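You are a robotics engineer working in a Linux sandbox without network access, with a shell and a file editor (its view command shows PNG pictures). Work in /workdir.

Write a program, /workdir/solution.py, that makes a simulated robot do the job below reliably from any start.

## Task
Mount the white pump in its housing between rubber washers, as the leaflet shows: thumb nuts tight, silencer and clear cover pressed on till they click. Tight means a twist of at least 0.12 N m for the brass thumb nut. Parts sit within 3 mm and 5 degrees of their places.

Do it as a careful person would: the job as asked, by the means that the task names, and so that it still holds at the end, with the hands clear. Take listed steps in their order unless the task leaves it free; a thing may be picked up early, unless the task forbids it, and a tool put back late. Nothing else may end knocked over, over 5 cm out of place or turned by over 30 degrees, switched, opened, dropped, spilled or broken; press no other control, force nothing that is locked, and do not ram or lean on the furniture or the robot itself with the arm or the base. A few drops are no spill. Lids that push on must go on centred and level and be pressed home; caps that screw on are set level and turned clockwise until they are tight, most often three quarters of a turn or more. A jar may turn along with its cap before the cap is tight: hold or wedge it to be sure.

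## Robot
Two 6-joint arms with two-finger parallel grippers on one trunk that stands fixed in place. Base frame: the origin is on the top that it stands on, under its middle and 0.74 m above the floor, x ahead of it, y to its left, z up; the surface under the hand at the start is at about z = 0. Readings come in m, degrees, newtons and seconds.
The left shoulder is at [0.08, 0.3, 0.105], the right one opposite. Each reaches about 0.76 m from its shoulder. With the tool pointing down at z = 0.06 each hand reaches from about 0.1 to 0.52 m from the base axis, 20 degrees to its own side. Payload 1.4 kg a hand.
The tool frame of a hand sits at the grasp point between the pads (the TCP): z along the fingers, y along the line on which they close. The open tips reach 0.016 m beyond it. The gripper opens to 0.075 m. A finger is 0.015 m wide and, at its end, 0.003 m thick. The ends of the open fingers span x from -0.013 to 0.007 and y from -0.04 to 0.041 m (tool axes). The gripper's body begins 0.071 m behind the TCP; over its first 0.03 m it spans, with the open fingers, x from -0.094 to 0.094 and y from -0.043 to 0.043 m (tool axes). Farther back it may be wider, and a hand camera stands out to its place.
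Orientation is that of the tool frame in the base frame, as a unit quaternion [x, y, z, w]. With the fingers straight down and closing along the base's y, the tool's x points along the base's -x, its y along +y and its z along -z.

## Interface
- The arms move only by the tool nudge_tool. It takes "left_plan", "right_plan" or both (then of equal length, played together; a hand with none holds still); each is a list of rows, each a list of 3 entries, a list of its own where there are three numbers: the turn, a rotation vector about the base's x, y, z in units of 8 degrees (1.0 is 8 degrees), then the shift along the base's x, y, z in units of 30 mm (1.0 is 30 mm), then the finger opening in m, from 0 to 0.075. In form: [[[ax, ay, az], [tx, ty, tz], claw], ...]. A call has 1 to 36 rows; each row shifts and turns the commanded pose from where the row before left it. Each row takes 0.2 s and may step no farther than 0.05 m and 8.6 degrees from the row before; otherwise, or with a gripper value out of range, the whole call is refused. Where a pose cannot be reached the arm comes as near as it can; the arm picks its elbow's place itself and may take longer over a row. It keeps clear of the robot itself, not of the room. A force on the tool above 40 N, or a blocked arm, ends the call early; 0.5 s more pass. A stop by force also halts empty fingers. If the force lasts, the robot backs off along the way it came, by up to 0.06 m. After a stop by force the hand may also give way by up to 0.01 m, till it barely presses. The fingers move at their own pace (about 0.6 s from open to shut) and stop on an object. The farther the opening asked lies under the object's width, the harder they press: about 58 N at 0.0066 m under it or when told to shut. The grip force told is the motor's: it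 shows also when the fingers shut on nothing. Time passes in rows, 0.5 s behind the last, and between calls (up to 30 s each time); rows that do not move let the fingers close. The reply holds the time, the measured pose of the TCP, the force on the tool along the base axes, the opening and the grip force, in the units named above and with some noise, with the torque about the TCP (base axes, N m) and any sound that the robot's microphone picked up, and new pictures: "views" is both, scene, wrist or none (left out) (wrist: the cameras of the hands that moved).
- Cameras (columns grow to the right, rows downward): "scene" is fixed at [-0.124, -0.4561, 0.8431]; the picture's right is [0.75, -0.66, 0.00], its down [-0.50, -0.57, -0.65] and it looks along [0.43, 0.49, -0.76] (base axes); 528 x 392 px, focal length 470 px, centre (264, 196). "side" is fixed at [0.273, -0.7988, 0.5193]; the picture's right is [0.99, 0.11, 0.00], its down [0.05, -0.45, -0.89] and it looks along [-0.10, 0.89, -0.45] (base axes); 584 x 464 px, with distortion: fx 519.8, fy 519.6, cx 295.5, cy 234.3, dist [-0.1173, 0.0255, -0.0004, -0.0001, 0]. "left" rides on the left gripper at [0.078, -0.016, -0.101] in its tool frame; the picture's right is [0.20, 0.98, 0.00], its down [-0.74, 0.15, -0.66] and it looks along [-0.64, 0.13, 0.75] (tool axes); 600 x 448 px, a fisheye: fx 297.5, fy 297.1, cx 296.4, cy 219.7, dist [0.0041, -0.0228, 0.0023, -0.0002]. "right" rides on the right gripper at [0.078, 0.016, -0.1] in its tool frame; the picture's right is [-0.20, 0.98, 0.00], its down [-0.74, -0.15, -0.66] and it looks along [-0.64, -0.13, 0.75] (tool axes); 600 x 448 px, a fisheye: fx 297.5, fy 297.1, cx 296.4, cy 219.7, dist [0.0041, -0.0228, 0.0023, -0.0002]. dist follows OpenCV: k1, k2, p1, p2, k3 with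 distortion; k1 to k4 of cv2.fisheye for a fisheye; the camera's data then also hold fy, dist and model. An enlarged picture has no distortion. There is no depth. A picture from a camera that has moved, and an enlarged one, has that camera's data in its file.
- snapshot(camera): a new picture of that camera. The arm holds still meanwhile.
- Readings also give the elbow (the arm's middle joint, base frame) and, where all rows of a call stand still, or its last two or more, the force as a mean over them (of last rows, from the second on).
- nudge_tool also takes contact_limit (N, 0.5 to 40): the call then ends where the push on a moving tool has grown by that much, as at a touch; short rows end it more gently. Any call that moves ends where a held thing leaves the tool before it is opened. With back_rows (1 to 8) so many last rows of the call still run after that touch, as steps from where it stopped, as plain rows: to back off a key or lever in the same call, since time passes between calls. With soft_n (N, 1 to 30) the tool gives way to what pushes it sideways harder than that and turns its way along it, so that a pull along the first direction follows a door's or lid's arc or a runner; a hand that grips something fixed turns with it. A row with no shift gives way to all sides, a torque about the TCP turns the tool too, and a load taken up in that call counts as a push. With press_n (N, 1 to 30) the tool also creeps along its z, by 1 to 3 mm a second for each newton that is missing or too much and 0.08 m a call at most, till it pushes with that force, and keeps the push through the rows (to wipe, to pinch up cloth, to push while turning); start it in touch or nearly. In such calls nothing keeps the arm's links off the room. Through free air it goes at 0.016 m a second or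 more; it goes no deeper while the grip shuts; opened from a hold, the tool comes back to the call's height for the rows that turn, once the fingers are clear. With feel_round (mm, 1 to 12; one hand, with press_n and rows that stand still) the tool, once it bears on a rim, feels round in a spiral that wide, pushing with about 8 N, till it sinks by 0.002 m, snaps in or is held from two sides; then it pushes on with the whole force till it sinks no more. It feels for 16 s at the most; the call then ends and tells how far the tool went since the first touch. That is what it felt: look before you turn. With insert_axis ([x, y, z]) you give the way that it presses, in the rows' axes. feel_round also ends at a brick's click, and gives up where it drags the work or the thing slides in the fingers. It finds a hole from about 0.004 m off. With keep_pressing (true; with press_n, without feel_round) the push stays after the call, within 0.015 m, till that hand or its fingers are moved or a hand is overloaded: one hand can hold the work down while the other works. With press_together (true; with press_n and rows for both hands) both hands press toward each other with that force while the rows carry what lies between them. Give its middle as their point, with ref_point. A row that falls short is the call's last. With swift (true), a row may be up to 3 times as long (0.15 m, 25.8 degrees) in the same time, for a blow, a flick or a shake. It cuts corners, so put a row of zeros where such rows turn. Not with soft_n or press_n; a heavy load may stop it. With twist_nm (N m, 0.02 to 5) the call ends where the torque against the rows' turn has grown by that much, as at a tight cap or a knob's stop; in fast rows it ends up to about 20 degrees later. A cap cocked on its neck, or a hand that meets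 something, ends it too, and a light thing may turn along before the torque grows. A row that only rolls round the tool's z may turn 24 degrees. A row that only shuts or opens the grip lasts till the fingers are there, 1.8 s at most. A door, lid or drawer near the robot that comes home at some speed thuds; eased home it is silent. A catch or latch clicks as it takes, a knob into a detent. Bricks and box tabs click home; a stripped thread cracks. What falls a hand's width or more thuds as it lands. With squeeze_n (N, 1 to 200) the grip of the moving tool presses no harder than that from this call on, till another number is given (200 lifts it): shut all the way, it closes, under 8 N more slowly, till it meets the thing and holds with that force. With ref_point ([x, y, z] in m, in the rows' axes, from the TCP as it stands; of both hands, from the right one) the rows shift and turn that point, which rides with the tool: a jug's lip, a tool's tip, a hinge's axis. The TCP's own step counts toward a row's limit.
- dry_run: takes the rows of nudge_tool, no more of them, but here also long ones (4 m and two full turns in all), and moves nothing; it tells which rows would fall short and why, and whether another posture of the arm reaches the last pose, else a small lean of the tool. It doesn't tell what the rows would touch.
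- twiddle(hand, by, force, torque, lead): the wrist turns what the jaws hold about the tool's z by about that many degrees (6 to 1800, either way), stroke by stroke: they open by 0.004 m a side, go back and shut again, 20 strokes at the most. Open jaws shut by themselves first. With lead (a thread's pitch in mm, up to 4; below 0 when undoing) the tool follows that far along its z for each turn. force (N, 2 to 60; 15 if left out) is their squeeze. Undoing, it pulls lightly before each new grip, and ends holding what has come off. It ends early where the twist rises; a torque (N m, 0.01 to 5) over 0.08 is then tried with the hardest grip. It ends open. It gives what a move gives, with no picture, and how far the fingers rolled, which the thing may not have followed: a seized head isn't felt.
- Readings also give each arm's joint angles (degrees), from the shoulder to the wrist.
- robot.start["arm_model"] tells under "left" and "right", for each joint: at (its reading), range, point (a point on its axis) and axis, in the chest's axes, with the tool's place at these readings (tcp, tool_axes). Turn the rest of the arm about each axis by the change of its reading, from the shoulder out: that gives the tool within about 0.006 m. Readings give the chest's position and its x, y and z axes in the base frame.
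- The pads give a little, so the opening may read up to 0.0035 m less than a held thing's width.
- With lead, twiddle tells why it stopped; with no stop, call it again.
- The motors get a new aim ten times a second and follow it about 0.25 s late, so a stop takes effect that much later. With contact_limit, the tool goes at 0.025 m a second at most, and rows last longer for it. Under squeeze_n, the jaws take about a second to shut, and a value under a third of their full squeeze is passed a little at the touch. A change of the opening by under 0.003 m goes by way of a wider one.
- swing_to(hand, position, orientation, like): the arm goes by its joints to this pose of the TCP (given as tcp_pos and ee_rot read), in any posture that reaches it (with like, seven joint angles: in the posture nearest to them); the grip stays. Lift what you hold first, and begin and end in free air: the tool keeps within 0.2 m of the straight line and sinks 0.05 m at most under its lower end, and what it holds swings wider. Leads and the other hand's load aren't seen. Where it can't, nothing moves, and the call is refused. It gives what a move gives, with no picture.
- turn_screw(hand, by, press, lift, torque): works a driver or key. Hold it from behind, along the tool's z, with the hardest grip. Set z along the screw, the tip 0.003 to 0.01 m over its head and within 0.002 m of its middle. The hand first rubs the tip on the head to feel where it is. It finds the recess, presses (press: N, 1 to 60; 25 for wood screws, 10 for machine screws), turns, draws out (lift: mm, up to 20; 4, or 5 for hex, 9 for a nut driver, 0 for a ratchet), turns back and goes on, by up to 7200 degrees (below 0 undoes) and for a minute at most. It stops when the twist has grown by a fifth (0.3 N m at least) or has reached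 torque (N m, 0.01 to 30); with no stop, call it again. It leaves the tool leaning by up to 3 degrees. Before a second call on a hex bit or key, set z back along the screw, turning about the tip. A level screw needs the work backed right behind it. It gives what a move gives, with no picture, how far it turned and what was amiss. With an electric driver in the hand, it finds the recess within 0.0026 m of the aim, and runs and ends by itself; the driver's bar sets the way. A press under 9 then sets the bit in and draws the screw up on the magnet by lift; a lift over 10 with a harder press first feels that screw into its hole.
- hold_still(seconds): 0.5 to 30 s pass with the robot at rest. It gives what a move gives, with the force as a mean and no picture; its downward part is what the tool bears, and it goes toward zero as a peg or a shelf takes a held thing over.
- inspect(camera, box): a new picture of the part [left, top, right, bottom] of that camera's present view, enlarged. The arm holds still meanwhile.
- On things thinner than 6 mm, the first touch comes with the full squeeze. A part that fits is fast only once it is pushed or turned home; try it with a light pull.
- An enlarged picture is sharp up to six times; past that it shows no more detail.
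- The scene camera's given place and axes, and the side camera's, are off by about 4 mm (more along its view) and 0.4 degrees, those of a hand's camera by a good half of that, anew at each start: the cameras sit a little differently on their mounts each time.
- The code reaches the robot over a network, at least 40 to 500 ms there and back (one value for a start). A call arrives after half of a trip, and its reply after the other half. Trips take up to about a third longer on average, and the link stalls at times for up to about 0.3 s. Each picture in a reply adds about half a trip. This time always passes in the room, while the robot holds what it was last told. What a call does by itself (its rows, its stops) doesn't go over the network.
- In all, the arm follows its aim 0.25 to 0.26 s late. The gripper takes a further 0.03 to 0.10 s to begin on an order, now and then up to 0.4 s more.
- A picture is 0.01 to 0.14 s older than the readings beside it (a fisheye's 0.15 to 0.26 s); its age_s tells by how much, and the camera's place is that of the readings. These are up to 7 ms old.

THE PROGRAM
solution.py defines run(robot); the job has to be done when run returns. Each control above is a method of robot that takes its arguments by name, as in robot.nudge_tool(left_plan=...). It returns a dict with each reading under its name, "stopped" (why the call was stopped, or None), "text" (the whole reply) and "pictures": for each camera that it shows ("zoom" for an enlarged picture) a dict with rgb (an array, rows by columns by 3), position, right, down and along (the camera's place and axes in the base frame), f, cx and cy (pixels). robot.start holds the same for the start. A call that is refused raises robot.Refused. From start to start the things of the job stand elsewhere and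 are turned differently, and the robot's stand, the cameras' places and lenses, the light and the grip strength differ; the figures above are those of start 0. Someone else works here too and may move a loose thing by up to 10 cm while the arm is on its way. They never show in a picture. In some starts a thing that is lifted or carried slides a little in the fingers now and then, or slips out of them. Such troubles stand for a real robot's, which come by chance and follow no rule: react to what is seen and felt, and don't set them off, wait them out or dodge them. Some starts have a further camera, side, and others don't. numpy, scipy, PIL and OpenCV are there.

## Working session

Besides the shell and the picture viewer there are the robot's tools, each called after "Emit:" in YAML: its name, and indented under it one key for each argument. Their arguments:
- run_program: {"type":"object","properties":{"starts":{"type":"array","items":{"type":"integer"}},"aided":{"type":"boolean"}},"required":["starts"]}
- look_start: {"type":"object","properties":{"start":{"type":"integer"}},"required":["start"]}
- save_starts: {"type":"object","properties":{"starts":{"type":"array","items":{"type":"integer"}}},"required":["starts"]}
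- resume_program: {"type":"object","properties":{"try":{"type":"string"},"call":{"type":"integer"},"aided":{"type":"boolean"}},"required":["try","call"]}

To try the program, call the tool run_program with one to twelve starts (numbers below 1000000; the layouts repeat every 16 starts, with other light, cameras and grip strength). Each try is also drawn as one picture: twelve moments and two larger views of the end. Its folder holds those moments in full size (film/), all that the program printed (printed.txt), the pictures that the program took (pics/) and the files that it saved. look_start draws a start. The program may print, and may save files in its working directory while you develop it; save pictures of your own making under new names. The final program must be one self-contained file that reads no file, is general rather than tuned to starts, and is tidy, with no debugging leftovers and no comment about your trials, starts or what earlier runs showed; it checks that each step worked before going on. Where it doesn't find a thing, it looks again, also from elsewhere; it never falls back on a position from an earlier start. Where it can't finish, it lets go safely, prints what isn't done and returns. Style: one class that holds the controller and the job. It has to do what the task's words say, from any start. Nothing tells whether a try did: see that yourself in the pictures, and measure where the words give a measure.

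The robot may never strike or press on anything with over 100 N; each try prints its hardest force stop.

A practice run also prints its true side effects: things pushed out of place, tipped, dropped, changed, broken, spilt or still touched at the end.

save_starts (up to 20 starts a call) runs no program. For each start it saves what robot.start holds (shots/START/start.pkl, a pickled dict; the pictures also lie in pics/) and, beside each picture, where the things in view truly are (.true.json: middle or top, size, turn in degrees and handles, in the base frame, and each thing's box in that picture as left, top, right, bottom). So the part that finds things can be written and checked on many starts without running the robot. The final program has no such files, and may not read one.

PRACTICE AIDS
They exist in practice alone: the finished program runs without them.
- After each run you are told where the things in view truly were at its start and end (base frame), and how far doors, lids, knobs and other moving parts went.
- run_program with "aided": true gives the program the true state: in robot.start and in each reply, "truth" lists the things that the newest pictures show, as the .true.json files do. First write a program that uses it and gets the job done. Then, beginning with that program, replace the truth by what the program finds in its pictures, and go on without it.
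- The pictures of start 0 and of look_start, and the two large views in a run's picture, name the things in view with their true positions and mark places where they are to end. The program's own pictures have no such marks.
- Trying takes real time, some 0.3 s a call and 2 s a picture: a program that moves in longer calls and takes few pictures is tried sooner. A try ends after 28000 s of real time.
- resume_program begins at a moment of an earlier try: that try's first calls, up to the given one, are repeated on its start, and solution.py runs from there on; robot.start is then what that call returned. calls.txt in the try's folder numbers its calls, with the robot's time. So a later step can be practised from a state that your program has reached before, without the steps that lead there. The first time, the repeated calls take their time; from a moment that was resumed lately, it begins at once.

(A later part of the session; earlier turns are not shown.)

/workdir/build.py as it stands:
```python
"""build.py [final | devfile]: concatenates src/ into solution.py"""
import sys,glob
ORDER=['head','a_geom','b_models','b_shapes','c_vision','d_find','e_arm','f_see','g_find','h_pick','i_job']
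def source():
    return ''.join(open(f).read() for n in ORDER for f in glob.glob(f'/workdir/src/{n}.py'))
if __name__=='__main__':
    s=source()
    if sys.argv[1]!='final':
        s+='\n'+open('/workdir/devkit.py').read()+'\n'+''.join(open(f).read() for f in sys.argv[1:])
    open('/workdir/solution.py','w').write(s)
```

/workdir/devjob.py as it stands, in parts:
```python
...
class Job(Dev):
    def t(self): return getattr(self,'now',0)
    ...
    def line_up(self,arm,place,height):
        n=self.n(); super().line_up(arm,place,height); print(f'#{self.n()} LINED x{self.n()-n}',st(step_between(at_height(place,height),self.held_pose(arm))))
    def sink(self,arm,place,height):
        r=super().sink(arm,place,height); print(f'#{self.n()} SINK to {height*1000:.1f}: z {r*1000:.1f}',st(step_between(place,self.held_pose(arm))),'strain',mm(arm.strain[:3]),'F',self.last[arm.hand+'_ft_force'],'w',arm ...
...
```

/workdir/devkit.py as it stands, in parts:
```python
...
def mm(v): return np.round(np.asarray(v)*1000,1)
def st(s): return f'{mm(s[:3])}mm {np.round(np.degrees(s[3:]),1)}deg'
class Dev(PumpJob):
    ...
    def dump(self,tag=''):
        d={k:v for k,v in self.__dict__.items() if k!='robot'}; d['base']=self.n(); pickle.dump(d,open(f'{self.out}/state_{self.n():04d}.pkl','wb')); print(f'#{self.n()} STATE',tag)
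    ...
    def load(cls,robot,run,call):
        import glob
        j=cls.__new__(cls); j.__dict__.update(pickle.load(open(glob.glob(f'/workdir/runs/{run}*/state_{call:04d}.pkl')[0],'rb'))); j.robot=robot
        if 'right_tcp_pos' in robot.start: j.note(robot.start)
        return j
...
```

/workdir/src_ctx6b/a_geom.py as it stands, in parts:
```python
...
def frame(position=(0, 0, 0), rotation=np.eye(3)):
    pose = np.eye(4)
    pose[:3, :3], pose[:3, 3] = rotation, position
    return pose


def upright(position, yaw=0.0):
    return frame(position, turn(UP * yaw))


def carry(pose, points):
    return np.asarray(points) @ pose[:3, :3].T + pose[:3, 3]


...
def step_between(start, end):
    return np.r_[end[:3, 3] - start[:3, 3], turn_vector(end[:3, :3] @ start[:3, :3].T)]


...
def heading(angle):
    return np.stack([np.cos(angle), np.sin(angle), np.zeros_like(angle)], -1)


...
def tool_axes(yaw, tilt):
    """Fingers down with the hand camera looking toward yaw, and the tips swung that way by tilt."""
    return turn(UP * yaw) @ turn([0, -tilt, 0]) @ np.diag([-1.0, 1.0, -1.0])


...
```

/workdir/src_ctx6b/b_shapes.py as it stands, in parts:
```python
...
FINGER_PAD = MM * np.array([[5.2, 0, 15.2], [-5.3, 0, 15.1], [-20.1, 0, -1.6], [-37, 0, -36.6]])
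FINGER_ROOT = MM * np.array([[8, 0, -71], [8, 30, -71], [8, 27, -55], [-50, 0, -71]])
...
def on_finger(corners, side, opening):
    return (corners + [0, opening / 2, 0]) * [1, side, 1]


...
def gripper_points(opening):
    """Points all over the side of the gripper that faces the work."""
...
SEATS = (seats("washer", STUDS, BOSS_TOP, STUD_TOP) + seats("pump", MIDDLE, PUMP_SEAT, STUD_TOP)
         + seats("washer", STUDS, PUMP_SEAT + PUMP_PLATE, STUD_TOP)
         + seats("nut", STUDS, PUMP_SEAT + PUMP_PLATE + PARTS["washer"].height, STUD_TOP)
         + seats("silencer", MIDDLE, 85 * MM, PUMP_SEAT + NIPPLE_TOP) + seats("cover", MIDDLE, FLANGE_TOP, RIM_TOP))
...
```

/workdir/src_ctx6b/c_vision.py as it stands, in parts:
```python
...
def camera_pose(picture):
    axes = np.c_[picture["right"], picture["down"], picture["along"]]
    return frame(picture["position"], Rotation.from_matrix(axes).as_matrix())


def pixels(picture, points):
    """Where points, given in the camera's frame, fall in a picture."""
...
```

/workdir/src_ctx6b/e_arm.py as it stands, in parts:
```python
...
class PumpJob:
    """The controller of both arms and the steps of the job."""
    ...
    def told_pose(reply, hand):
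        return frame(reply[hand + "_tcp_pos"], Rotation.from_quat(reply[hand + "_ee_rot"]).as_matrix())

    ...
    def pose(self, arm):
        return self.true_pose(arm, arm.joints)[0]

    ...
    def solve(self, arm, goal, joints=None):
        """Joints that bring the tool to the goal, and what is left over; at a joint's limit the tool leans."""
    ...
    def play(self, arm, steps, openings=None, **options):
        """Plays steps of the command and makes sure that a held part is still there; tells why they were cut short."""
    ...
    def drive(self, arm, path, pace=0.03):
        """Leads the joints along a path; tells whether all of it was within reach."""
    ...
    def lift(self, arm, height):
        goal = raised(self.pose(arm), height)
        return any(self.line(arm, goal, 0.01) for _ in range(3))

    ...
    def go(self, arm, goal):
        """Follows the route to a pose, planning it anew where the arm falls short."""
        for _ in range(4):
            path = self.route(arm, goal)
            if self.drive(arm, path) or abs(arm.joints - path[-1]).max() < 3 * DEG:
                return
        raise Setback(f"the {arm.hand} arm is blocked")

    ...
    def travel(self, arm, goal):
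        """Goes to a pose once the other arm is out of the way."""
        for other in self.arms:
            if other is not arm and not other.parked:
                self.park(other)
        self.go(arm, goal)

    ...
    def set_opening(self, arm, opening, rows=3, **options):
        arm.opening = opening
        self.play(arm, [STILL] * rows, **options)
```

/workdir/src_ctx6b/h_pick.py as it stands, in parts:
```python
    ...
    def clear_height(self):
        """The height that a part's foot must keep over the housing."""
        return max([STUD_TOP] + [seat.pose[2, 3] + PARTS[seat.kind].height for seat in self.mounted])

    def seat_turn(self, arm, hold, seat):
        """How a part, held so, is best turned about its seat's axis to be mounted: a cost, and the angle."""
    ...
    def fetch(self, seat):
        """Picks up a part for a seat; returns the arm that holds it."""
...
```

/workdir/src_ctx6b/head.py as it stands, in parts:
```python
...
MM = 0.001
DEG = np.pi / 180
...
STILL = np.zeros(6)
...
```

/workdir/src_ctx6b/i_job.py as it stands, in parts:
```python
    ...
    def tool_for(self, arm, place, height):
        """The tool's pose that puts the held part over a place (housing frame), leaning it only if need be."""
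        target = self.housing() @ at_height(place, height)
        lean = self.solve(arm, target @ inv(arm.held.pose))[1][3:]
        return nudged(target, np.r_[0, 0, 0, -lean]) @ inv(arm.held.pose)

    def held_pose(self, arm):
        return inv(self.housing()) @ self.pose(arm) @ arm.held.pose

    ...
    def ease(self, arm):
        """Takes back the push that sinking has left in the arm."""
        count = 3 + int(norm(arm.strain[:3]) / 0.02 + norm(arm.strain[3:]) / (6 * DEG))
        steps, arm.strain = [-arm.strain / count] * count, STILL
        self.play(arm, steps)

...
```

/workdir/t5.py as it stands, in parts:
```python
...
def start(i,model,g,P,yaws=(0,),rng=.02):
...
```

View /workdir/tmp/m.png

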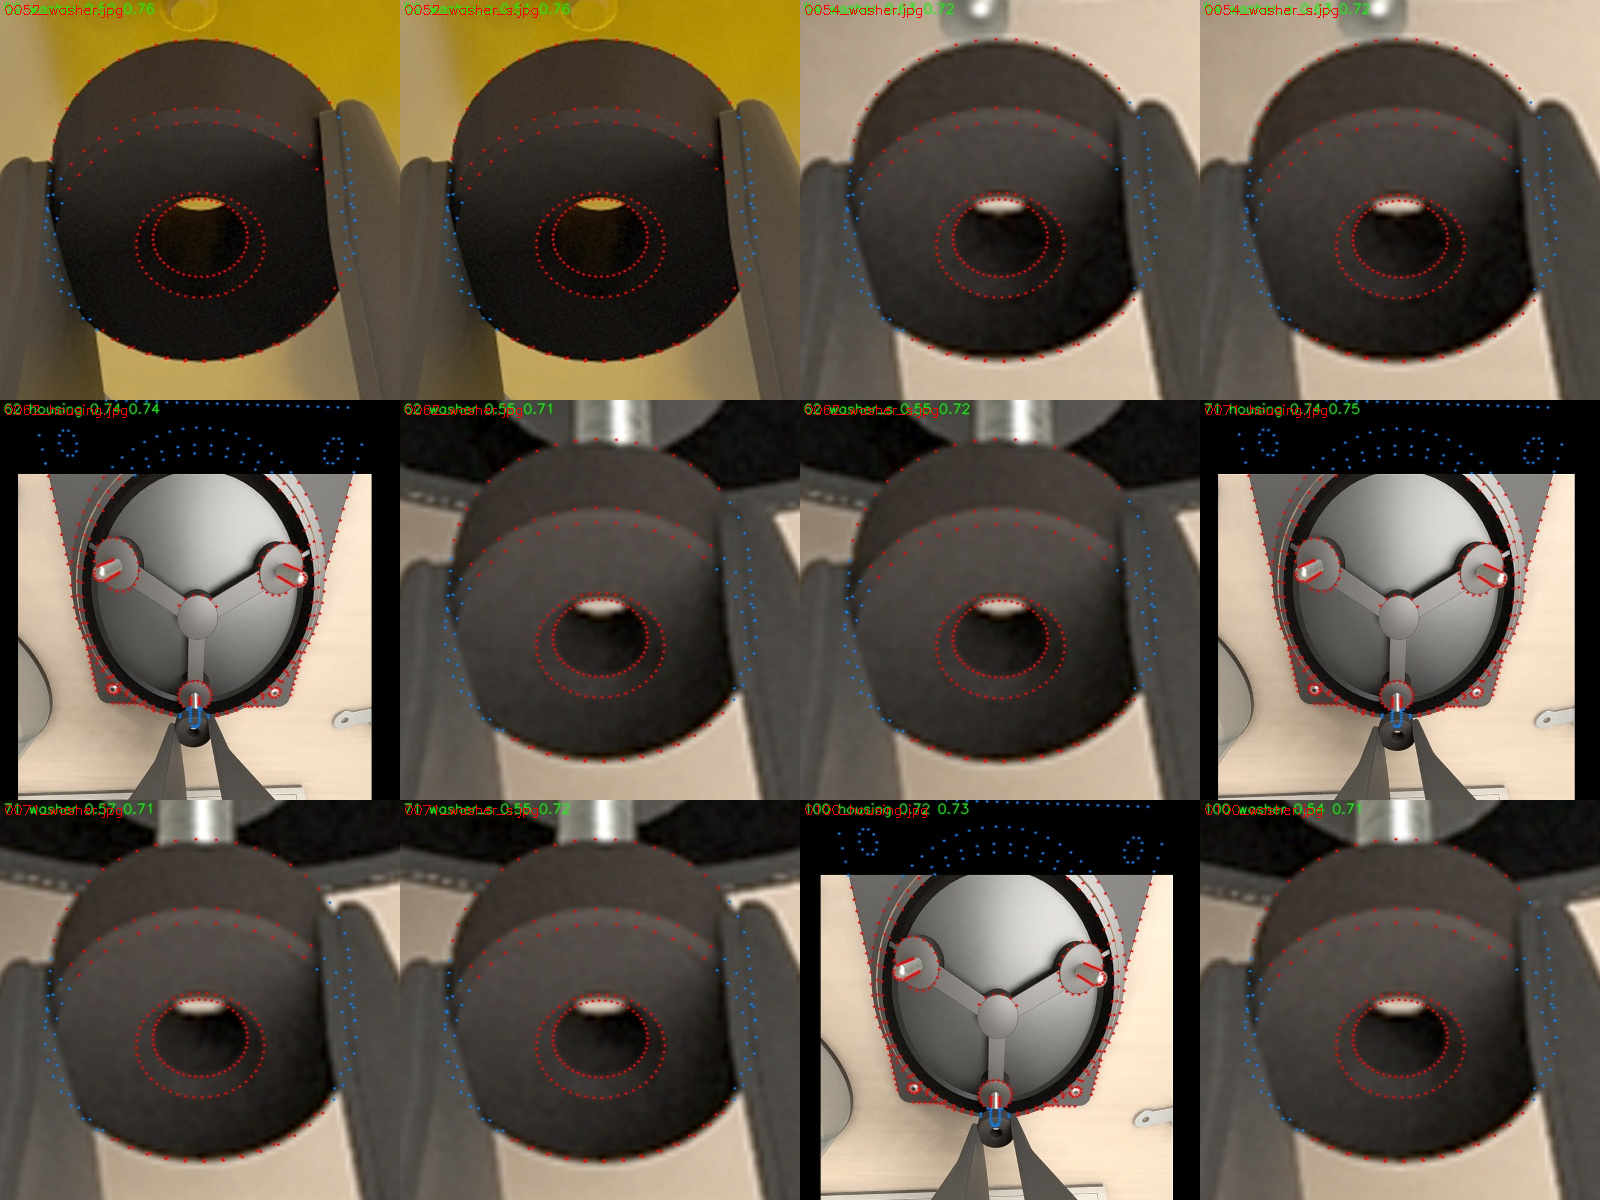

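```bash
cd /workdir && cat > sinks.py <<'E'
import sys,glob,re,pickle,numpy as np,os
from scipy.spatial.transform import Rotation as R
np.set_printoptions(linewidth=200,suppress=True,precision=2)
def slim(d):
    f=d+'/slim.pkl'
    if not os.path.exists(f):
        L=pickle.load(open(d+'/log.pkl','rb'))
        pickle.dump([(n,k,r if isinstance(r,str) else {a:b for a,b in r.items() if a!='pictures'}) for n,k,r in L],open(f,'wb'))
    return pickle.load(open(f,'rb'))
if __name__=='__main__':
  rows=[]
  for run in sys.argv[1:]:
    for d in sorted(glob.glob(f'/workdir/runs/{run}*')):
        L=slim(d); lined=None
        for l in open(d+'/log.txt'):
            m=re.match(r'#\d+ GRIP (\w+).*\] (\w+) yaw',l)
            if m: kind,hand=m[1],m[2]
            m=re.match(r'#\d+ LINED x\d+ \[(.*?)\]',l)
            if m: lined=np.array(m[1].split(),float); k=0
            m=re.match(r'#(\d+) SINK to ([-\d.]+): z ([-\d.]+) \[(.*?)\]',l)
            if m and lined is not None and float(m[2])>0:
                r=L[int(m[1])][2]; x=-R.from_quat(r[hand+'_ee_rot']).as_matrix()[:2,0]; x/=np.linalg.norm(x); B=np.array([x,[-x[1],x[0]]])
                e=np.array(m[4].split(),float); rows.append((kind,hand,k,float(m[2]),float(m[3]),*(B@e[:2]),*(B@lined[:2]),lined[2],d[-11:],int(m[1]))); k+=1
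  for kind in('washer','pump','nut'):
    for hand in('left','right'):
        A=np.array([r[3:10] for r in rows if r[0]==kind and r[1]==hand and r[2]==0])
        if not len(A): continue
        ok=A[:,1]<84.9
        print(kind,hand,'first sinks',len(A),'caught',(~ok).sum(),'| in: mean',A[ok,2:4].mean(0),'sd',A[ok,2:4].std(0),'z',A[ok,1].mean().round(1),A[ok,1].std().round(1),A[ok,1].min(),'| caught mean',A[~ok,1:4].mean(0) if (~ok).any() else '','lined z',A[:,6].mean().round(1),A[:,6].std().round(1))
  for r in rows:
    if r[2]==0 and r[0] in('washer','pump','nut') and r[4]>=84.9 and r[10][-2:] not in('42','58'): print(r[0],r[1],np.array(r[4:10]),r[10:])
E
python sinks.py 02[0-3]
```

```text
washer left first sinks 102 caught 14 | in: mean [-0.07  0.09] sd [0.56 0.57] z 78.5 2.2 73.0 | caught mean [89.9  -7.1  -2.14] lined z -0.1 4.0
washer right first sinks 101 caught 27 | in: mean [0.05 0.13] sd [0.65 0.51] z 80.0 1.9 74.0 | caught mean [87.01 -1.28 -0.27] lined z -0.3 1.2
pump left first sinks 23 caught 0 | in: mean [-0.02  0.21] sd [0.32 0.56] z 79.2 2.3 72.9 | caught mean  lined z -0.6 1.3
pump right first sinks 6 caught 0 | in: mean [ 0.32 -0.02] sd [0.7  0.43] z 80.5 1.0 79.3 | caught mean  lined z -0.4 0.7
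nut left first sinks 7 caught 0 | in: mean [0.06 0.04] sd [0.45 0.34] z 83.9 0.4 83.3 | caught mean  lined z -0.0 1.3
nut right first sinks 79 caught 1 | in: mean [0.41 0.  ] sd [0.54 0.51] z 83.9 0.5 80.9 | caught mean [85.1   0.53  0.3 ] lined z -0.5 1.1
washer left [86.9  -0.68  0.44  0.35  0.1  -0.5 ] ('020_start30', 86)
washer left [86.5  -0.1  -0.44 -0.18 -0.37 -1.1 ] ('021_start27', 109)
washer left [86.6  -0.93  0.33  0.13  0.43 -0.3 ] ('022_start36', 93)
washer left [86.5   0.67  1.02  0.03  0.92  0.1 ] ('022_start41', 120)
washer left [86.1  -0.94  0.07 -0.46 -0.28 -0.4 ] ('022_start41', 142)
washer left [86.2   0.14 -0.01 -0.07 -0.07  0.5 ] ('023_start49', 71)
washer left [87.4  -1.06 -0.09  0.07  0.21 -0.3 ] ('023_start49', 99)
washer left [88.5   0.    0.   -0.12  0.16 -2.3 ] ('023_start49', 129)
washer left [87.   -0.21  0.21  0.64 -0.49  0.  ] ('023_start49', 204)
washer left [86.6  -0.22 -0.83  0.29 -0.45  0.2 ] ('023_start50', 94)
washer left [86.7   0.21 -0.75  0.33 -0.23  1.2 ] ('023_start50', 191)
washer right [87.9   0.97  1.29 -0.07 -0.07  0.2 ] ('023_start51', 76)
washer right [85.8   0.31  0.39 -0.67  0.28 -2.1 ] ('023_start53', 180)
washer left [86.5   0.72 -0.89  0.1  -0.2  -0.9 ] ('023_start53', 204)
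washer right [86.6   0.47  0.53  0.17  0.27 -0.7 ] ('023_start55', 130)
washer right [86.    0.69 -0.2  -0.51 -0.17 -0.1 ] ('023_start55', 141)
washer right [87.4   1.05 -0.95 -0.38 -0.32 -0.  ] ('023_start55', 233)
nut right [85.1   0.53  0.3  -0.14  0.01 -0.8 ] ('023_start55', 309)
washer right [86.4  -0.11 -0.17 -0.53  0.09  1.4 ] ('023_start56', 157)
washer right [86.7   0.55  0.86  0.06  0.5  -0.2 ] ('023_start56', 183)
washer right [88.1  -1.37 -0.41 -0.52 -0.46  0.8 ] ('023_start57', 85)
washer right [85.4   0.67 -0.61  0.59 -0.68 -1.7 ] ('023_start57', 207)
washer right [86.    0.48 -0.24 -0.06  0.22  1.3 ] ('023_start57', 220)
washer right [86.4  -0.22 -0.2   0.27 -0.16 -0.6 ] ('023_start57', 233)
washer right [85.9   0.56 -0.03 -0.34  0.23 -0.5 ] ('023_start57', 242)
```

```bash
cd /workdir && cat > x11.py <<'E'
def main(robot):
    j=Job.load(robot,'023_start58',42); seat=SEATS[0]; arm=j.fetch(seat)
    place0=seat.pose@upright(0,j.seat_turn(arm,arm.held.pose,seat)[1]); arm.strain=STILL
    j.travel(arm,j.tool_for(arm,place0,j.clear_height()+0.014))
    def z(): return j.held_pose(arm)[2,3]
    def twist(place):
        base=j.pose(arm)@arm.held.pose; path=[]; q=arm.joints
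        for a in (7,14,7,0,-7,-14,-7,0):
            q=j.solve(arm,base@upright(0,a*DEG)@inv(arm.held.pose),q)[0]; path.append(q)
        j.drive(arm,path)
    def stir(place):
        r=5*MM*heading(np.radians(np.arange(0,361,30))); pts=np.vstack([[0,0,0],r,[0,0,0]])
        j.play(arm,[np.r_[d,0,0,0] for d in np.diff(pts,axis=0)]+[STILL])
    def feel(place):
        j.ease(arm); j.play(arm,[STILL]*2,press_n=4,feel_round=3,insert_axis=[0,0,-1])
    for rad in (1.5,2.5):
      for ang in (0,90,180,270):
        for f in (twist,stir,feel):
            place=frame(rad*MM*heading((ang+40)*DEG))@place0
            try:
                j.line_up(arm,place,seat.entry+3.5*MM); z1=j.sink(arm,place,seat.entry-0.01); e=j.held_pose(arm)[:2,3]-place0[:2,3]; t=j.t()
                if z1>seat.entry-4*MM: f(place)
                print('RES',rad,ang,f.__name__,'first',mm(z1),mm(e),'then',mm(z()),mm(j.held_pose(arm)[:2,3]-place0[:2,3]),'w',arm.width,'dt',round(j.t()-t,1),st(step_between(frame((0,0,0),np.diag([-1.,1,-1])),arm.held.pose)))
                j.ease(arm); j.lift(arm,max(8*MM,seat.entry+7*MM-z()))
            except Setback as s:
                print('SETBACK',s)
                if not arm.held: return
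                arm.strain=STILL; j.lift(arm,max(8*MM,seat.entry+7*MM-z()))
E
python build.py devjob.py x11.py
```

```text
(no output)
```

Emit:
resume_program:
  try: "023_start58"
  call: 42

```text
start 58: the program ran to its end; ended at 698 s after 403 calls; force stops 0; side effects: hs washer5 is still touched; picture: runs/025_start58/film.png
truly, at the start (base frame, m): thick rubber washer middle [0.179, 0.212, 0.01], turned -31.0 degrees; thick rubber washer middle [0.192, 0.155, 0.01], turned -90.0 degrees; thick rubber washer middle [0.192, 0.113, 0.01], turned -90.0 degrees; thick rubber washer middle [0.234, 0.198, 0.01], turned -90.0 degrees; thick rubber washer middle [0.234, 0.156, 0.01], turned -90.0 degrees; thick rubber washer middle [0.234, 0.114, 0.01], turned -90.0 degrees; white pump middle [0.41, 0.164, 0.012], turned -46.0 degrees; brass thumb nut middle [0.167, -0.03, 0.006], turned -55.0 degrees; brass thumb nut middle [0.269, -0.128, 0.006], turned -109.0 degrees; brass thumb nut middle [0.147, -0.155, 0.006], turned -126.0 degrees; blue silencer middle [0.224, -0.296, 0.008], turned -89.0 degrees; clear pump cover middle [0.384, -0.202, 0.036], turned -84.0 degrees; yellow washer carrier middle [0.213, 0.155, 0.006], turned -90.0 degrees; leaflet middle [0.608, -0.101, 0.133], turned -86.0 degrees; black pump housing middle [0.32, -0.02, 0.056], turned -90.0 degrees
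truly, at the end (base frame, m): thick rubber washer middle [0.179, 0.212, 0.01], turned -31.0 degrees; thick rubber washer middle [0.192, 0.155, 0.01], turned -90.0 degrees; thick rubber washer middle [0.192, 0.113, 0.01], turned -90.0 degrees; thick rubber washer middle [0.234, 0.197, 0.01], turned -90.0 degrees; thick rubber washer middle [0.234, 0.155, 0.01], turned -90.0 degrees; thick rubber washer middle [0.356, -0.028, 0.092], turned -100.0 degrees; white pump middle [0.41, 0.164, 0.012], turned -46.0 degrees; brass thumb nut middle [0.167, -0.03, 0.006], turned -55.0 degrees; brass thumb nut middle [0.269, -0.128, 0.006], turned -109.0 degrees; brass thumb nut middle [0.147, -0.155, 0.006], turned -126.0 degrees; blue silencer middle [0.224, -0.296, 0.008], turned -89.0 degrees; clear pump cover middle [0.384, -0.202, 0.036], turned -84.0 degrees; black pump housing middle [0.32, -0.02, 0.056], turned -90.0 degrees; yellow washer carrier middle [0.213, 0.155, 0.006], turned -90.0 degrees; leaflet middle [0.608, -0.101, 0.133], turned -86.0 degrees
.  19.4]mm [-0.2  0.1 66.4]deg
RES 1.5 90 twist first 86.3 [-0.2  0.1] then 81.1 [-0.5  0. ] w 0.0169 dt 2.7 [ 0.8  0.  19.3]mm [-0.3 -0.1 66.4]deg
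RES 1.5 90 stir first 86.9 [-1.8  0.6] then 78.2 [-1.6  0.3] w 0.0169 dt 3.8 [ 0.9  0.  19.2]mm [-0.4 -0.3 66.4]deg
RES 1.5 90 feel first 87.4 [-3.9 -1.8] then 85.0 [-5.6 -3.3] w 0.0169 dt 19.4 [ 0.9  0.1 19.2]mm [-0.5 -0.5 66.4]deg
RES 1.5 180 twist first 81.9 [-1.2 -0.7] then 81.9 [-1.2 -0.7] w 0.0169 dt 0.0 [ 0.8 -0.1 19.1]mm [-0.7 -0.7 66.4]deg
RES 1.5 180 stir first 87.4 [-1.9 -1.7] then 87.6 [-1.1 -2. ] w 0.0169 dt 3.9 [ 0.9  0.1 19.1]mm [-0.8 -1.  66.4]deg
RES 1.5 180 feel first 88.5 [-0.6 -0.1] then 59.0 [-0.4 -0.1] w 0.0169 dt 9.5 [ 0.8  0.  19. ]mm [-1.1 -1.4 66.4]deg
RES 1.5 270 twist first 89.0 [ 2.8 -1.2] then 89.1 [5.8 2.2] w 0.0169 dt 2.7 [ 0.8  0.1 19. ]mm [-1.2 -1.5 66.4]deg
RES 1.5 270 stir first 84.0 [ 0.8 -0.3] then 84.0 [ 0.8 -0.3] w 0.0169 dt 0.0 [ 0.8  0.1 19. ]mm [-1.2 -1.6 66.4]deg
RES 1.5 270 feel first 87.5 [3.4 1. ] then 56.0 [2.4 0.3] w 0.017 dt 20.9 [ 0.8  0.  19. ]mm [-1.4 -1.9 66.4]deg
RES 2.5 0 twist first 88.4 [2.8 2.4] then 88.7 [3.4 4.9] w 0.0169 dt 2.6 [ 0.6 -0.1 19. ]mm [-1.3 -1.6 66.4]deg
RES 2.5 0 stir first 81.8 [0.9 0.8] then 81.8 [0.9 0.8] w 0.0169 dt 0.0 [ 0.6 -0.1 19.1]mm [-1.3 -1.6 66.4]deg
RES 2.5 0 feel first 87.4 [6.4 6.7] then 84.8 [6.9 5.2] w 0.0169 dt 18.9 [ 0.5 -0.1 19.2]mm [-1.2 -1.3 66.4]deg
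RES 2.5 90 twist first 87.5 [-2.1  2.3] then 78.1 [-1.8  2. ] w 0.0169 dt 2.6 [ 0.6 -0.1 19.3]mm [-1.  -1.1 66.4]deg
RES 2.5 90 stir first 86.4 [3.8 3.9] then 78.8 [3.7 2.8] w 0.0169 dt 3.7 [ 0.3 -0.1 19.4]mm [-0.8 -0.7 66.4]deg
RES 2.5 90 feel first 87.1 [-2.5  0.1] then 57.1 [-0.4  0.7] w 0.0169 dt 12.7 [ 0.4 -0.1 19.5]mm [-0.7 -0.5 66.4]deg
RES 2.5 180 twist first 86.6 [-4.7 -3.5] then 86.6 [-4.7 -3. ] w 0.0169 dt 2.6 [ 0.3 -0.2 19.5]mm [-0.6 -0.2 66.4]deg
RES 2.5 180 stir first 86.8 [-2.4 -3.3] then 86.8 [-2.5 -3.2] w 0.0169 dt 3.8 [ 0.3 -0.2 19.5]mm [-0.5 -0.1 66.4]deg
RES 2.5 180 feel first 86.6 [-3.  -3.6] then 84.0 [-4.5 -5.1] w 0.0169 dt 19.4 [ 0.2 -0.2 19.6]mm [-0.4  0.1 66.4]deg
RES 2.5 270 twist first 86.2 [-0.8 -3.2] then 86.1 [-1.5 -4.3] w 0.0169 dt 2.7 [ 0.2 -0.2 19.5]mm [-0.4  0.  66.4]deg
RES 2.5 270 stir first 86.3 [-0.5 -4.3] then 86.1 [ 0.3 -3.3] w 0.0169 dt 3.7 [ 0.2 -0.2 19.4]mm [-0.4 -0.  66.4]deg
RES 2.5 270 feel first 85.6 [-1.6 -4.5] then 83.7 [-4.5 -5.8] w 0.0169 dt 19.1 [ 0.2 -0.2 19.4]mm [-0.5 -0.  66.4]deg
calls 404 pics 97 real 836 cpu 42
```

```bash
cd /workdir && grep -E "^RES|^SETB" runs/025_start58/log.txt | head -4 | cut -c1-110; cat > t16.py <<'E'
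from sinks import *
rows=[]
for d in sorted(glob.glob('/workdir/runs/02[0-3]*')):
    L=slim(d); lined=None
    for l in open(d+'/log.txt'):
        m=re.match(r'#\d+ GRIP (\w+).*\] (\w+) yaw \S+ tilt (\S+)',l)
        if m: kind,hand,tilt=m[1],m[2],int(m[3]); first=True
        m=re.match(r'#(\d+) LINED x(\d+)',l)
        if m and first and kind=='washer':
            i=int(m[1]); 
            while 'plan' not in str(L[i][1].keys()): i-=1
            q=L[i][2][hand+'_joint angles']; lined=(q[3],q[4],tilt,int(m[2])); first=False
        m=re.match(r'#(\d+) SINK to ([-\d.]+): z ([-\d.]+) \[(.*?)\]',l)
        if m and lined: rows.append((*lined,float(m[3])>=84.9)); lined=None
A=np.array(rows,float)
for col,name,edges in((0,'J3',[0,48,52,58,66,80,180]),(1,'J4',[0,60,70,76,80,83,90]),(2,'tilt',[-40,-1,1,5,40])):
    for a,b in zip(edges,edges[1:]):
        s=(A[:,col]>=a)&(A[:,col]<b)
        if s.any(): print(name,a,b,'n',s.sum(),'caught',A[s,4].sum(),'calls %.1f'%A[s,3].mean())
E
python t16.py
```

```text
RES 1.5 0 twist first 87.7 [-1.8 -1.4] then 87.1 [-1.5 -0.7] w 0.0169 dt 2.7 [ 1.2 -0.  19.2]mm [-0.3 -0.1 66.
RES 1.5 0 stir first 87.2 [-0.8 -0.3] then 78.1 [-0.3 -0.8] w 0.0169 dt 3.9 [ 1.2  0.  19.2]mm [-0.2 -0.  66.4
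RES 1.5 0 feel first 87.9 [-2.8 -2.4] then 85.6 [-5.1 -5. ] w 0.0169 dt 19.4 [ 1.1 -0.  19.4]mm [-0.2  0.1 66.
RES 1.5 90 twist first 86.3 [-0.2  0.1] then 81.1 [-0.5  0. ] w 0.0169 dt 2.7 [ 0.8  0.  19.3]mm [-0.3 -0.1 66
J3 0 48 n 6 caught 1.0 calls 7.5
J3 48 52 n 24 caught 4.0 calls 7.8
J3 52 58 n 35 caught 6.0 calls 7.1
J3 58 66 n 41 caught 5.0 calls 7.3
J3 66 80 n 33 caught 7.0 calls 6.1
J3 80 180 n 39 caught 3.0 calls 6.5
J4 70 76 n 27 caught 4.0 calls 6.6
J4 76 80 n 32 caught 4.0 calls 5.7
J4 80 83 n 26 caught 5.0 calls 7.4
J4 83 90 n 93 caught 13.0 calls 7.4
tilt -40 -1 n 2 caught 0.0 calls 8.5
tilt -1 1 n 154 caught 23.0 calls 7.0
tilt 1 5 n 17 caught 2.0 calls 6.4
tilt 5 40 n 5 caught 1.0 calls 7.2
```

```bash
cd /workdir && grep -h "SEEN nut" runs/02[0-3]*/log.txt -B0 >/dev/null; python - <<'E'
import glob,re,numpy as np
v=[]
for f in glob.glob('/workdir/runs/02[0-3]*/log.txt'):
    s=open(f).read(); s=s[:s.find('tighten a nut')]
    v+=[float(x) for x in re.findall(r'SEEN nut (\S+)',s)]
print(np.sort(v))
E
ls runs/023_start58/film | head -20; python - <<'E'
import cv2,glob
fs=sorted(glob.glob('/workdir/runs/025_start58/film/*'))
print([(f.split('/')[-1],cv2.imread(f).shape) for f in fs][-3:])
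a=cv2.imread('/workdir/start0/pics/000_side.png'); b=cv2.imread('/workdir/start0/pics/000_scene.png')
import numpy as np
cv2.imwrite('/workdir/tmp/m.png',np.hstack([cv2.resize(a,(876,696)),cv2.resize(cv2.imread(fs[-2]),(928,696))]))
E
```

```text
[1.4 4.3 4.3 4.3 4.3 4.4 4.4 4.4 4.4 4.4 4.4 4.4 4.4 4.5 4.5 4.5 4.6 4.6
 4.6 4.6 4.6 4.6 4.6 4.7 4.7 4.7 4.7 4.8 4.8 4.8 4.8 4.8 4.8 4.8 4.9 4.9
 4.9 5.  5.1 5.1 5.1 5.1 5.1 5.1 5.1 5.1 5.2 5.2 5.3 5.3 5.3 5.3 5.3 5.3
 5.4 5.4 5.4 5.4 5.4 5.4 5.5 5.5 5.5 5.5 5.5 5.5 5.5 5.6 5.6 5.6 5.6 5.6
 5.6 5.7 5.7 5.7 5.8 5.9 5.9 5.9 5.9 6.  6.  6.1 6.3 6.4]
00_0s.png
01_36s.png
02_79s.png
03_118s.png
04_169s.png
05_244s.png
06_310s.png
07_436s.png
08_602s.png
09_744s.png
10_876s.png
11_983s.png
[('09_423s.png', (400, 640, 3)), ('10_573s.png', (400, 640, 3)), ('11_698s.png', (400, 640, 3))]
```

View /workdir/tmp/m.png

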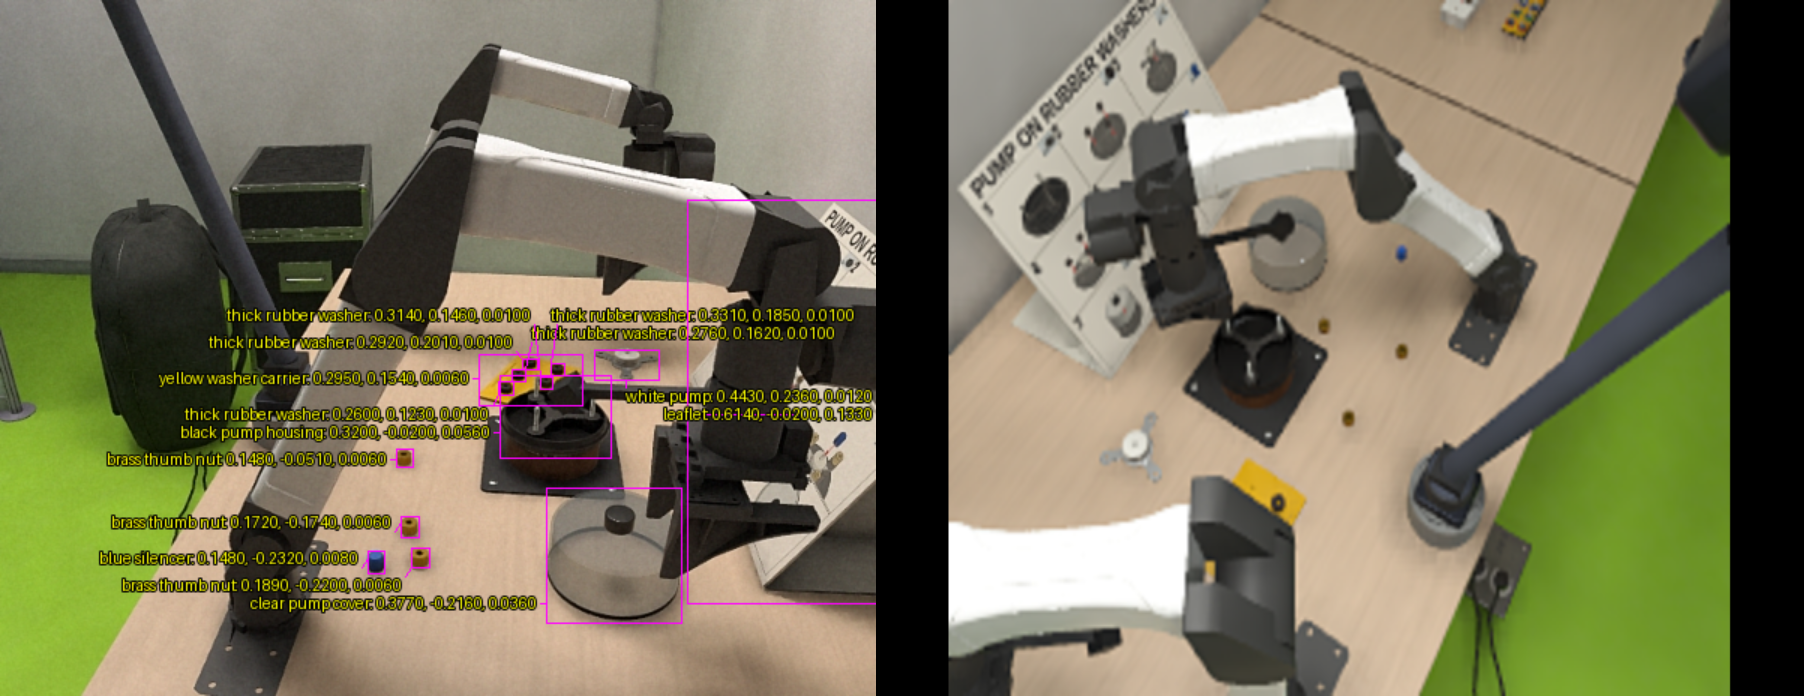

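```bash
cd /workdir && cat > t17.py <<'E'
import pickle,cv2,numpy as np,glob,build
ns={}; exec(build.source(),ns); globals().update(ns)
ims=[]
for n in range(16):
    s=pickle.load(open(f'shots/{n}/start.pkl','rb'))
    if 'side' not in s['pictures']: continue
    p=s['pictures']['side']; T=PumpJob.told_pose(s,'right'); C=inv(camera_pose(p))@T
    c=pixels(p,carry(C,[[0,0,-.06]]))[0]; k=4; M=np.array([[k,0,400-k*c[0]],[0,k,400-k*c[1]]])
    im=cv2.warpAffine((255*(p['rgb'][:,:,::-1]/255.)**.55).astype(np.uint8),M,(800,800),flags=cv2.INTER_CUBIC)
    for x in range(-100,101,20):
        for z in range(-140,21,20):
            u=pixels(p,carry(C,[[x*MM,-.0375,z*MM]]))[0]*k+M[:,2]; cv2.circle(im,tuple(u.astype(int)),3 if x==0 or z==0 else 2,(0,0,255),-1)
    for q in np.r_[FINGER_PAD,FINGER_ROOT]:
        u=pixels(p,carry(C,[on_finger(q,-1,.075)]))[0]*k+M[:,2]; cv2.circle(im,tuple(u.astype(int)),3,(0,255,0),-1)
    ims.append(im)
    if len(ims)==2: break
cv2.imwrite('tmp/m.png',np.hstack(ims))
E
python t17.py
```

```text
(no output)
```

View /workdir/tmp/m.png

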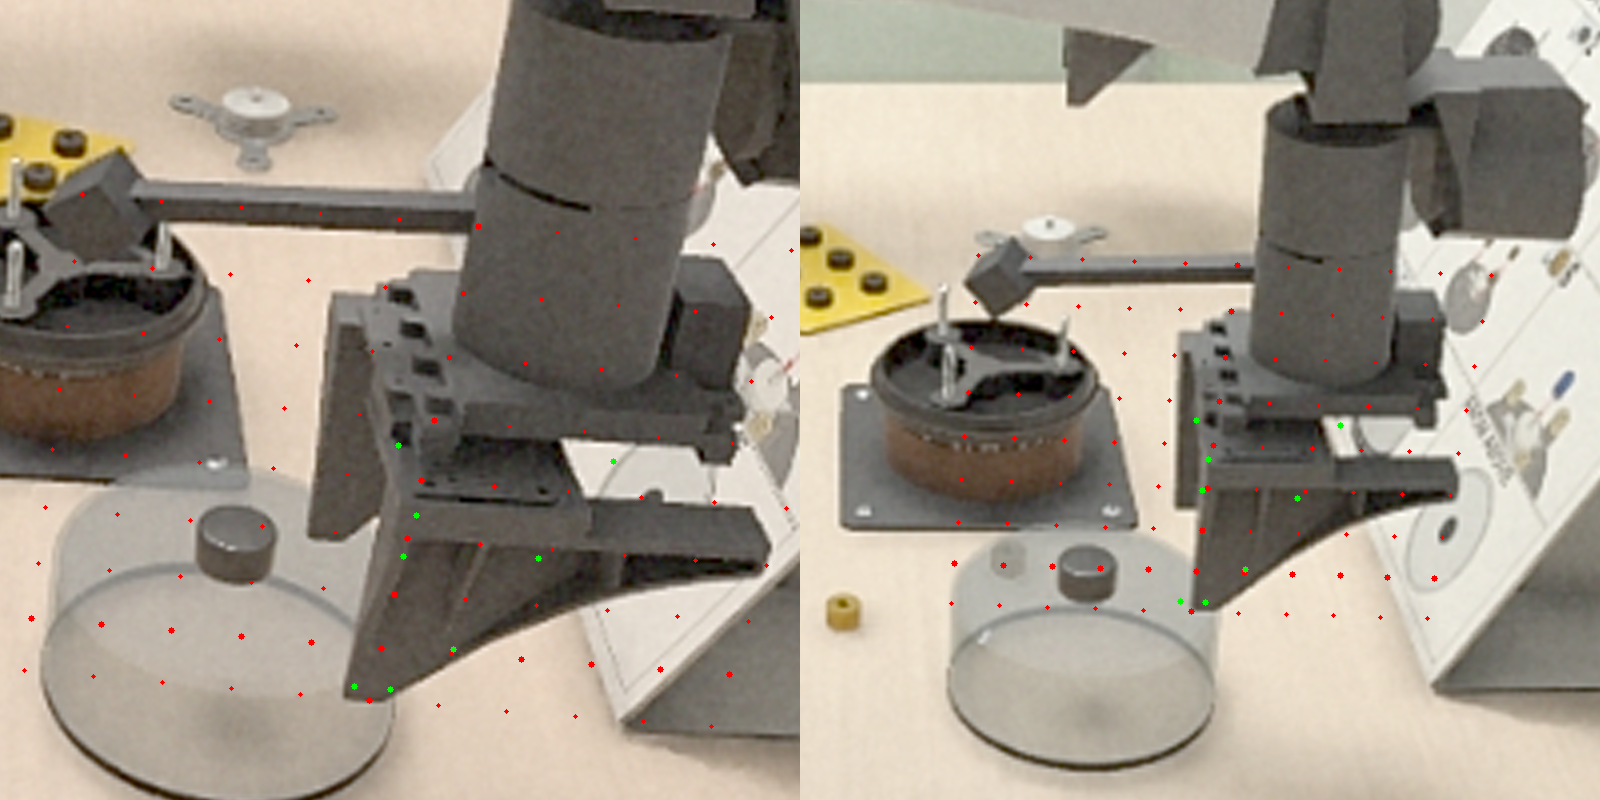

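```bash
cd /workdir && python - <<'E'
import pickle
L=pickle.load(open('/workdir/runs/023_start58/log.pkl','rb')); print(list(L[0][2]['pictures']))
import glob
for d in sorted(glob.glob('/workdir/runs/023*')):
    print(d[-2:], 'side' if glob.glob(d+'/pics/000_side*') else '', end=' | ')
E
cat > x12.py <<'E'
def main(robot):
    j=Job(robot); arm=j.arms[0]; side=robot.start['pictures']['side']
    for yaw,tilt,op in ((0,0,.03),(0,0,.075),(90,0,.03),(90,-25,.075),(-90,0,.03),(-90,25,.075),(45,0,.03)):
        arm.opening=op; j.go(arm,frame([.33,-.36,.13],tool_axes(yaw*DEG,tilt*DEG))); j.set_opening(arm,op,4)
        c=pixels(side,carry(inv(camera_pose(side))@j.pose(arm),[[-.01,0,-.06]]))[0]
        robot.inspect(camera='side',box=[int(v) for v in (*(c-125).clip(0),*np.minimum(c+125,side['rgb'].shape[1::-1]))])
E
python build.py devjob.py x12.py
```

```text
['scene', 'right', 'left', 'side']
42 side | 49 side | 50 side | 51 side | 52 side | 53 side | 54 side | 55 side | 56 side | 57 side | 58 side | 59 side | 
```

Emit:
resume_program:
  try: "023_start58"
  call: 0

```text
refused: call: 1 to 542 in that try
```

Emit:
resume_program:
  try: "023_start58"
  call: 1

```text
start 58: the program ran to its end; ended at 1 s after 0 calls; force stops 0; side effects: none; picture: runs/026_start58/film.png
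truly, at the start (base frame, m): thick rubber washer middle [0.179, 0.212, 0.01], turned -31.0 degrees; thick rubber washer middle [0.192, 0.155, 0.01], turned -90.0 degrees; thick rubber washer middle [0.192, 0.113, 0.01], turned -90.0 degrees; thick rubber washer middle [0.234, 0.198, 0.01], turned -90.0 degrees; thick rubber washer middle [0.234, 0.156, 0.01], turned -90.0 degrees; thick rubber washer middle [0.234, 0.114, 0.01], turned -90.0 degrees; white pump middle [0.41, 0.164, 0.012], turned -46.0 degrees; brass thumb nut middle [0.167, -0.03, 0.006], turned -55.0 degrees; brass thumb nut middle [0.269, -0.128, 0.006], turned -109.0 degrees; brass thumb nut middle [0.147, -0.155, 0.006], turned -126.0 degrees; blue silencer middle [0.224, -0.296, 0.008], turned -89.0 degrees; clear pump cover middle [0.384, -0.202, 0.036], turned -84.0 degrees; yellow washer carrier middle [0.213, 0.155, 0.006], turned -90.0 degrees; leaflet middle [0.608, -0.101, 0.133], turned -86.0 degrees; black pump housing middle [0.32, -0.02, 0.056], turned -90.0 degrees
truly, at the end (base frame, m): thick rubber washer middle [0.179, 0.212, 0.01], turned -31.0 degrees; thick rubber washer middle [0.192, 0.155, 0.01], turned -90.0 degrees; thick rubber washer middle [0.192, 0.113, 0.01], turned -90.0 degrees; thick rubber washer middle [0.234, 0.198, 0.01], turned -90.0 degrees; thick rubber washer middle [0.234, 0.156, 0.01], turned -90.0 degrees; thick rubber washer middle [0.234, 0.114, 0.01], turned -90.0 degrees; white pump middle [0.41, 0.164, 0.012], turned -46.0 degrees; brass thumb nut middle [0.167, -0.03, 0.006], turned -55.0 degrees; brass thumb nut middle [0.269, -0.128, 0.006], turned -109.0 degrees; brass thumb nut middle [0.147, -0.155, 0.006], turned -126.0 degrees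; blue silencer middle [0.224, -0.296, 0.008], turned -89.0 degrees; clear pump cover middle [0.384, -0.202, 0.036], turned -84.0 degrees; yellow washer carrier middle [0.213, 0.155, 0.006], turned -90.0 degrees; leaflet middle [0.608, -0.101, 0.133], turned -86.0 degrees; black pump housing middle [0.32, -0.02, 0.056], turned -90.0 degrees
Traceback (most recent call last):
  File "solution.py", line 1396, in run
    try: main(rec)
         ~~~~^^^^^
  File "solution.py", line 1440, in main
    j=Job(robot); arm=j.arms[0]; side=robot.start['pictures']['side']
  File "solution.py", line 563, in __init__
    self.arms = [self.make_arm(robot.start, hand, i) for i, hand in enumerate(("right", "left"))]
                 ~~~~~~~~~~~~~^^^^^^^^^^^^^^^^^^^^^^
  File "solution.py", line 574, in make_arm
    model, lens = start["arm_model"][hand], start["pictures"][hand]
                                            ~~~~~~~~~~~~~~~~~^^^^^^
KeyError: 'right'
Traceback (most recent call last):
  File "solution.py", line 1396, in run
    try: main(rec)
         ~~~~^^^^^
  File "solution.py", line 1440, in main
    j=Job(robot); arm=j.arms[0]; side=robot.st
calls 1 pics 0 real 0 cpu 0
```

```bash
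cd /workdir && sed -i "s|j=Job(robot); arm=j.arms\[0\]; side=robot.start\['pictures'\]\['side'\]|j=Job.load(robot,'023_start58',2); arm=j.arms[0]; side=robot.snapshot(camera='side')['pictures']['side']|" x12.py && python build.py devjob.py x12.py
```

```text
(no output)
```

Emit:
resume_program:
  try: "023_start58"
  call: 2

```text
start 58: the program ran to its end; ended at 45 s after 23 calls; force stops 0; side effects: none; picture: runs/027_start58/film.png
truly, at the start (base frame, m): thick rubber washer middle [0.179, 0.212, 0.01], turned -31.0 degrees; thick rubber washer middle [0.192, 0.155, 0.01], turned -90.0 degrees; thick rubber washer middle [0.192, 0.113, 0.01], turned -90.0 degrees; thick rubber washer middle [0.234, 0.198, 0.01], turned -90.0 degrees; thick rubber washer middle [0.234, 0.156, 0.01], turned -90.0 degrees; thick rubber washer middle [0.234, 0.114, 0.01], turned -90.0 degrees; white pump middle [0.41, 0.164, 0.012], turned -46.0 degrees; brass thumb nut middle [0.167, -0.03, 0.006], turned -55.0 degrees; brass thumb nut middle [0.269, -0.128, 0.006], turned -109.0 degrees; brass thumb nut middle [0.147, -0.155, 0.006], turned -126.0 degrees; blue silencer middle [0.224, -0.296, 0.008], turned -89.0 degrees; clear pump cover middle [0.384, -0.202, 0.036], turned -84.0 degrees; yellow washer carrier middle [0.213, 0.155, 0.006], turned -90.0 degrees; leaflet middle [0.608, -0.101, 0.133], turned -86.0 degrees; black pump housing middle [0.32, -0.02, 0.056], turned -90.0 degrees
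truly, at the end (base frame, m): thick rubber washer middle [0.179, 0.212, 0.01], turned -31.0 degrees; thick rubber washer middle [0.192, 0.155, 0.01], turned -90.0 degrees; thick rubber washer middle [0.192, 0.113, 0.01], turned -90.0 degrees; thick rubber washer middle [0.234, 0.198, 0.01], turned -90.0 degrees; thick rubber washer middle [0.234, 0.156, 0.01], turned -90.0 degrees; thick rubber washer middle [0.234, 0.114, 0.01], turned -90.0 degrees; white pump middle [0.41, 0.164, 0.012], turned -46.0 degrees; brass thumb nut middle [0.167, -0.03, 0.006], turned -55.0 degrees; brass thumb nut middle [0.269, -0.128, 0.006], turned -109.0 degrees; brass thumb nut middle [0.147, -0.155, 0.006], turned -126.0 degrees; blue silencer middle [0.224, -0.296, 0.008], turned -89.0 degrees; clear pump cover middle [0.384, -0.202, 0.036], turned -84.0 degrees; yellow washer carrier middle [0.213, 0.155, 0.006], turned -90.0 degrees; black pump housing middle [0.32, -0.02, 0.056], turned -90.0 degrees; leaflet middle [0.608, -0.101, 0.133], turned -86.0 degrees
calls 24 pics 8 real 36 cpu 1
```

```bash
cd /workdir && cat > t18.py <<'E'
import pickle,cv2,numpy as np,glob,build,sys
ns={}; exec(build.source(),ns); globals().update(ns)
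L=pickle.load(open(sorted(glob.glob('runs/027*'))[-1]+'/log.pkl','rb')); ims=[]
for i,(n,k,r) in enumerate(L):
    if n!='inspect': continue
    p=r['pictures']['zoom']; rgb=cv2.imdecode(p['rgb'],1); last=L[i-1][2]; T=PumpJob.told_pose(last,'right'); C=inv(camera_pose(p))@T; op=last['right_grip_width']
    im=np.ascontiguousarray((255*(rgb[:,:,::-1]/255.)**.55).astype(np.uint8)); im=cv2.copyMakeBorder(im,0,max(0,600-im.shape[0]),0,max(0,600-im.shape[1]),0)[:600,:600].copy()
    for q in gripper_points(op): cv2.circle(im,tuple(pixels(p,carry(C,[q]))[0].astype(int)),1,(0,0,255),-1)
    ims.append(im)
cv2.imwrite('tmp/m.png',np.vstack([np.hstack([ims[i] for i in (0,1,6)]),np.hstack([ims[i] for i in (2,3,4)])]))
E
python t18.py
```

```text
(no output)
```

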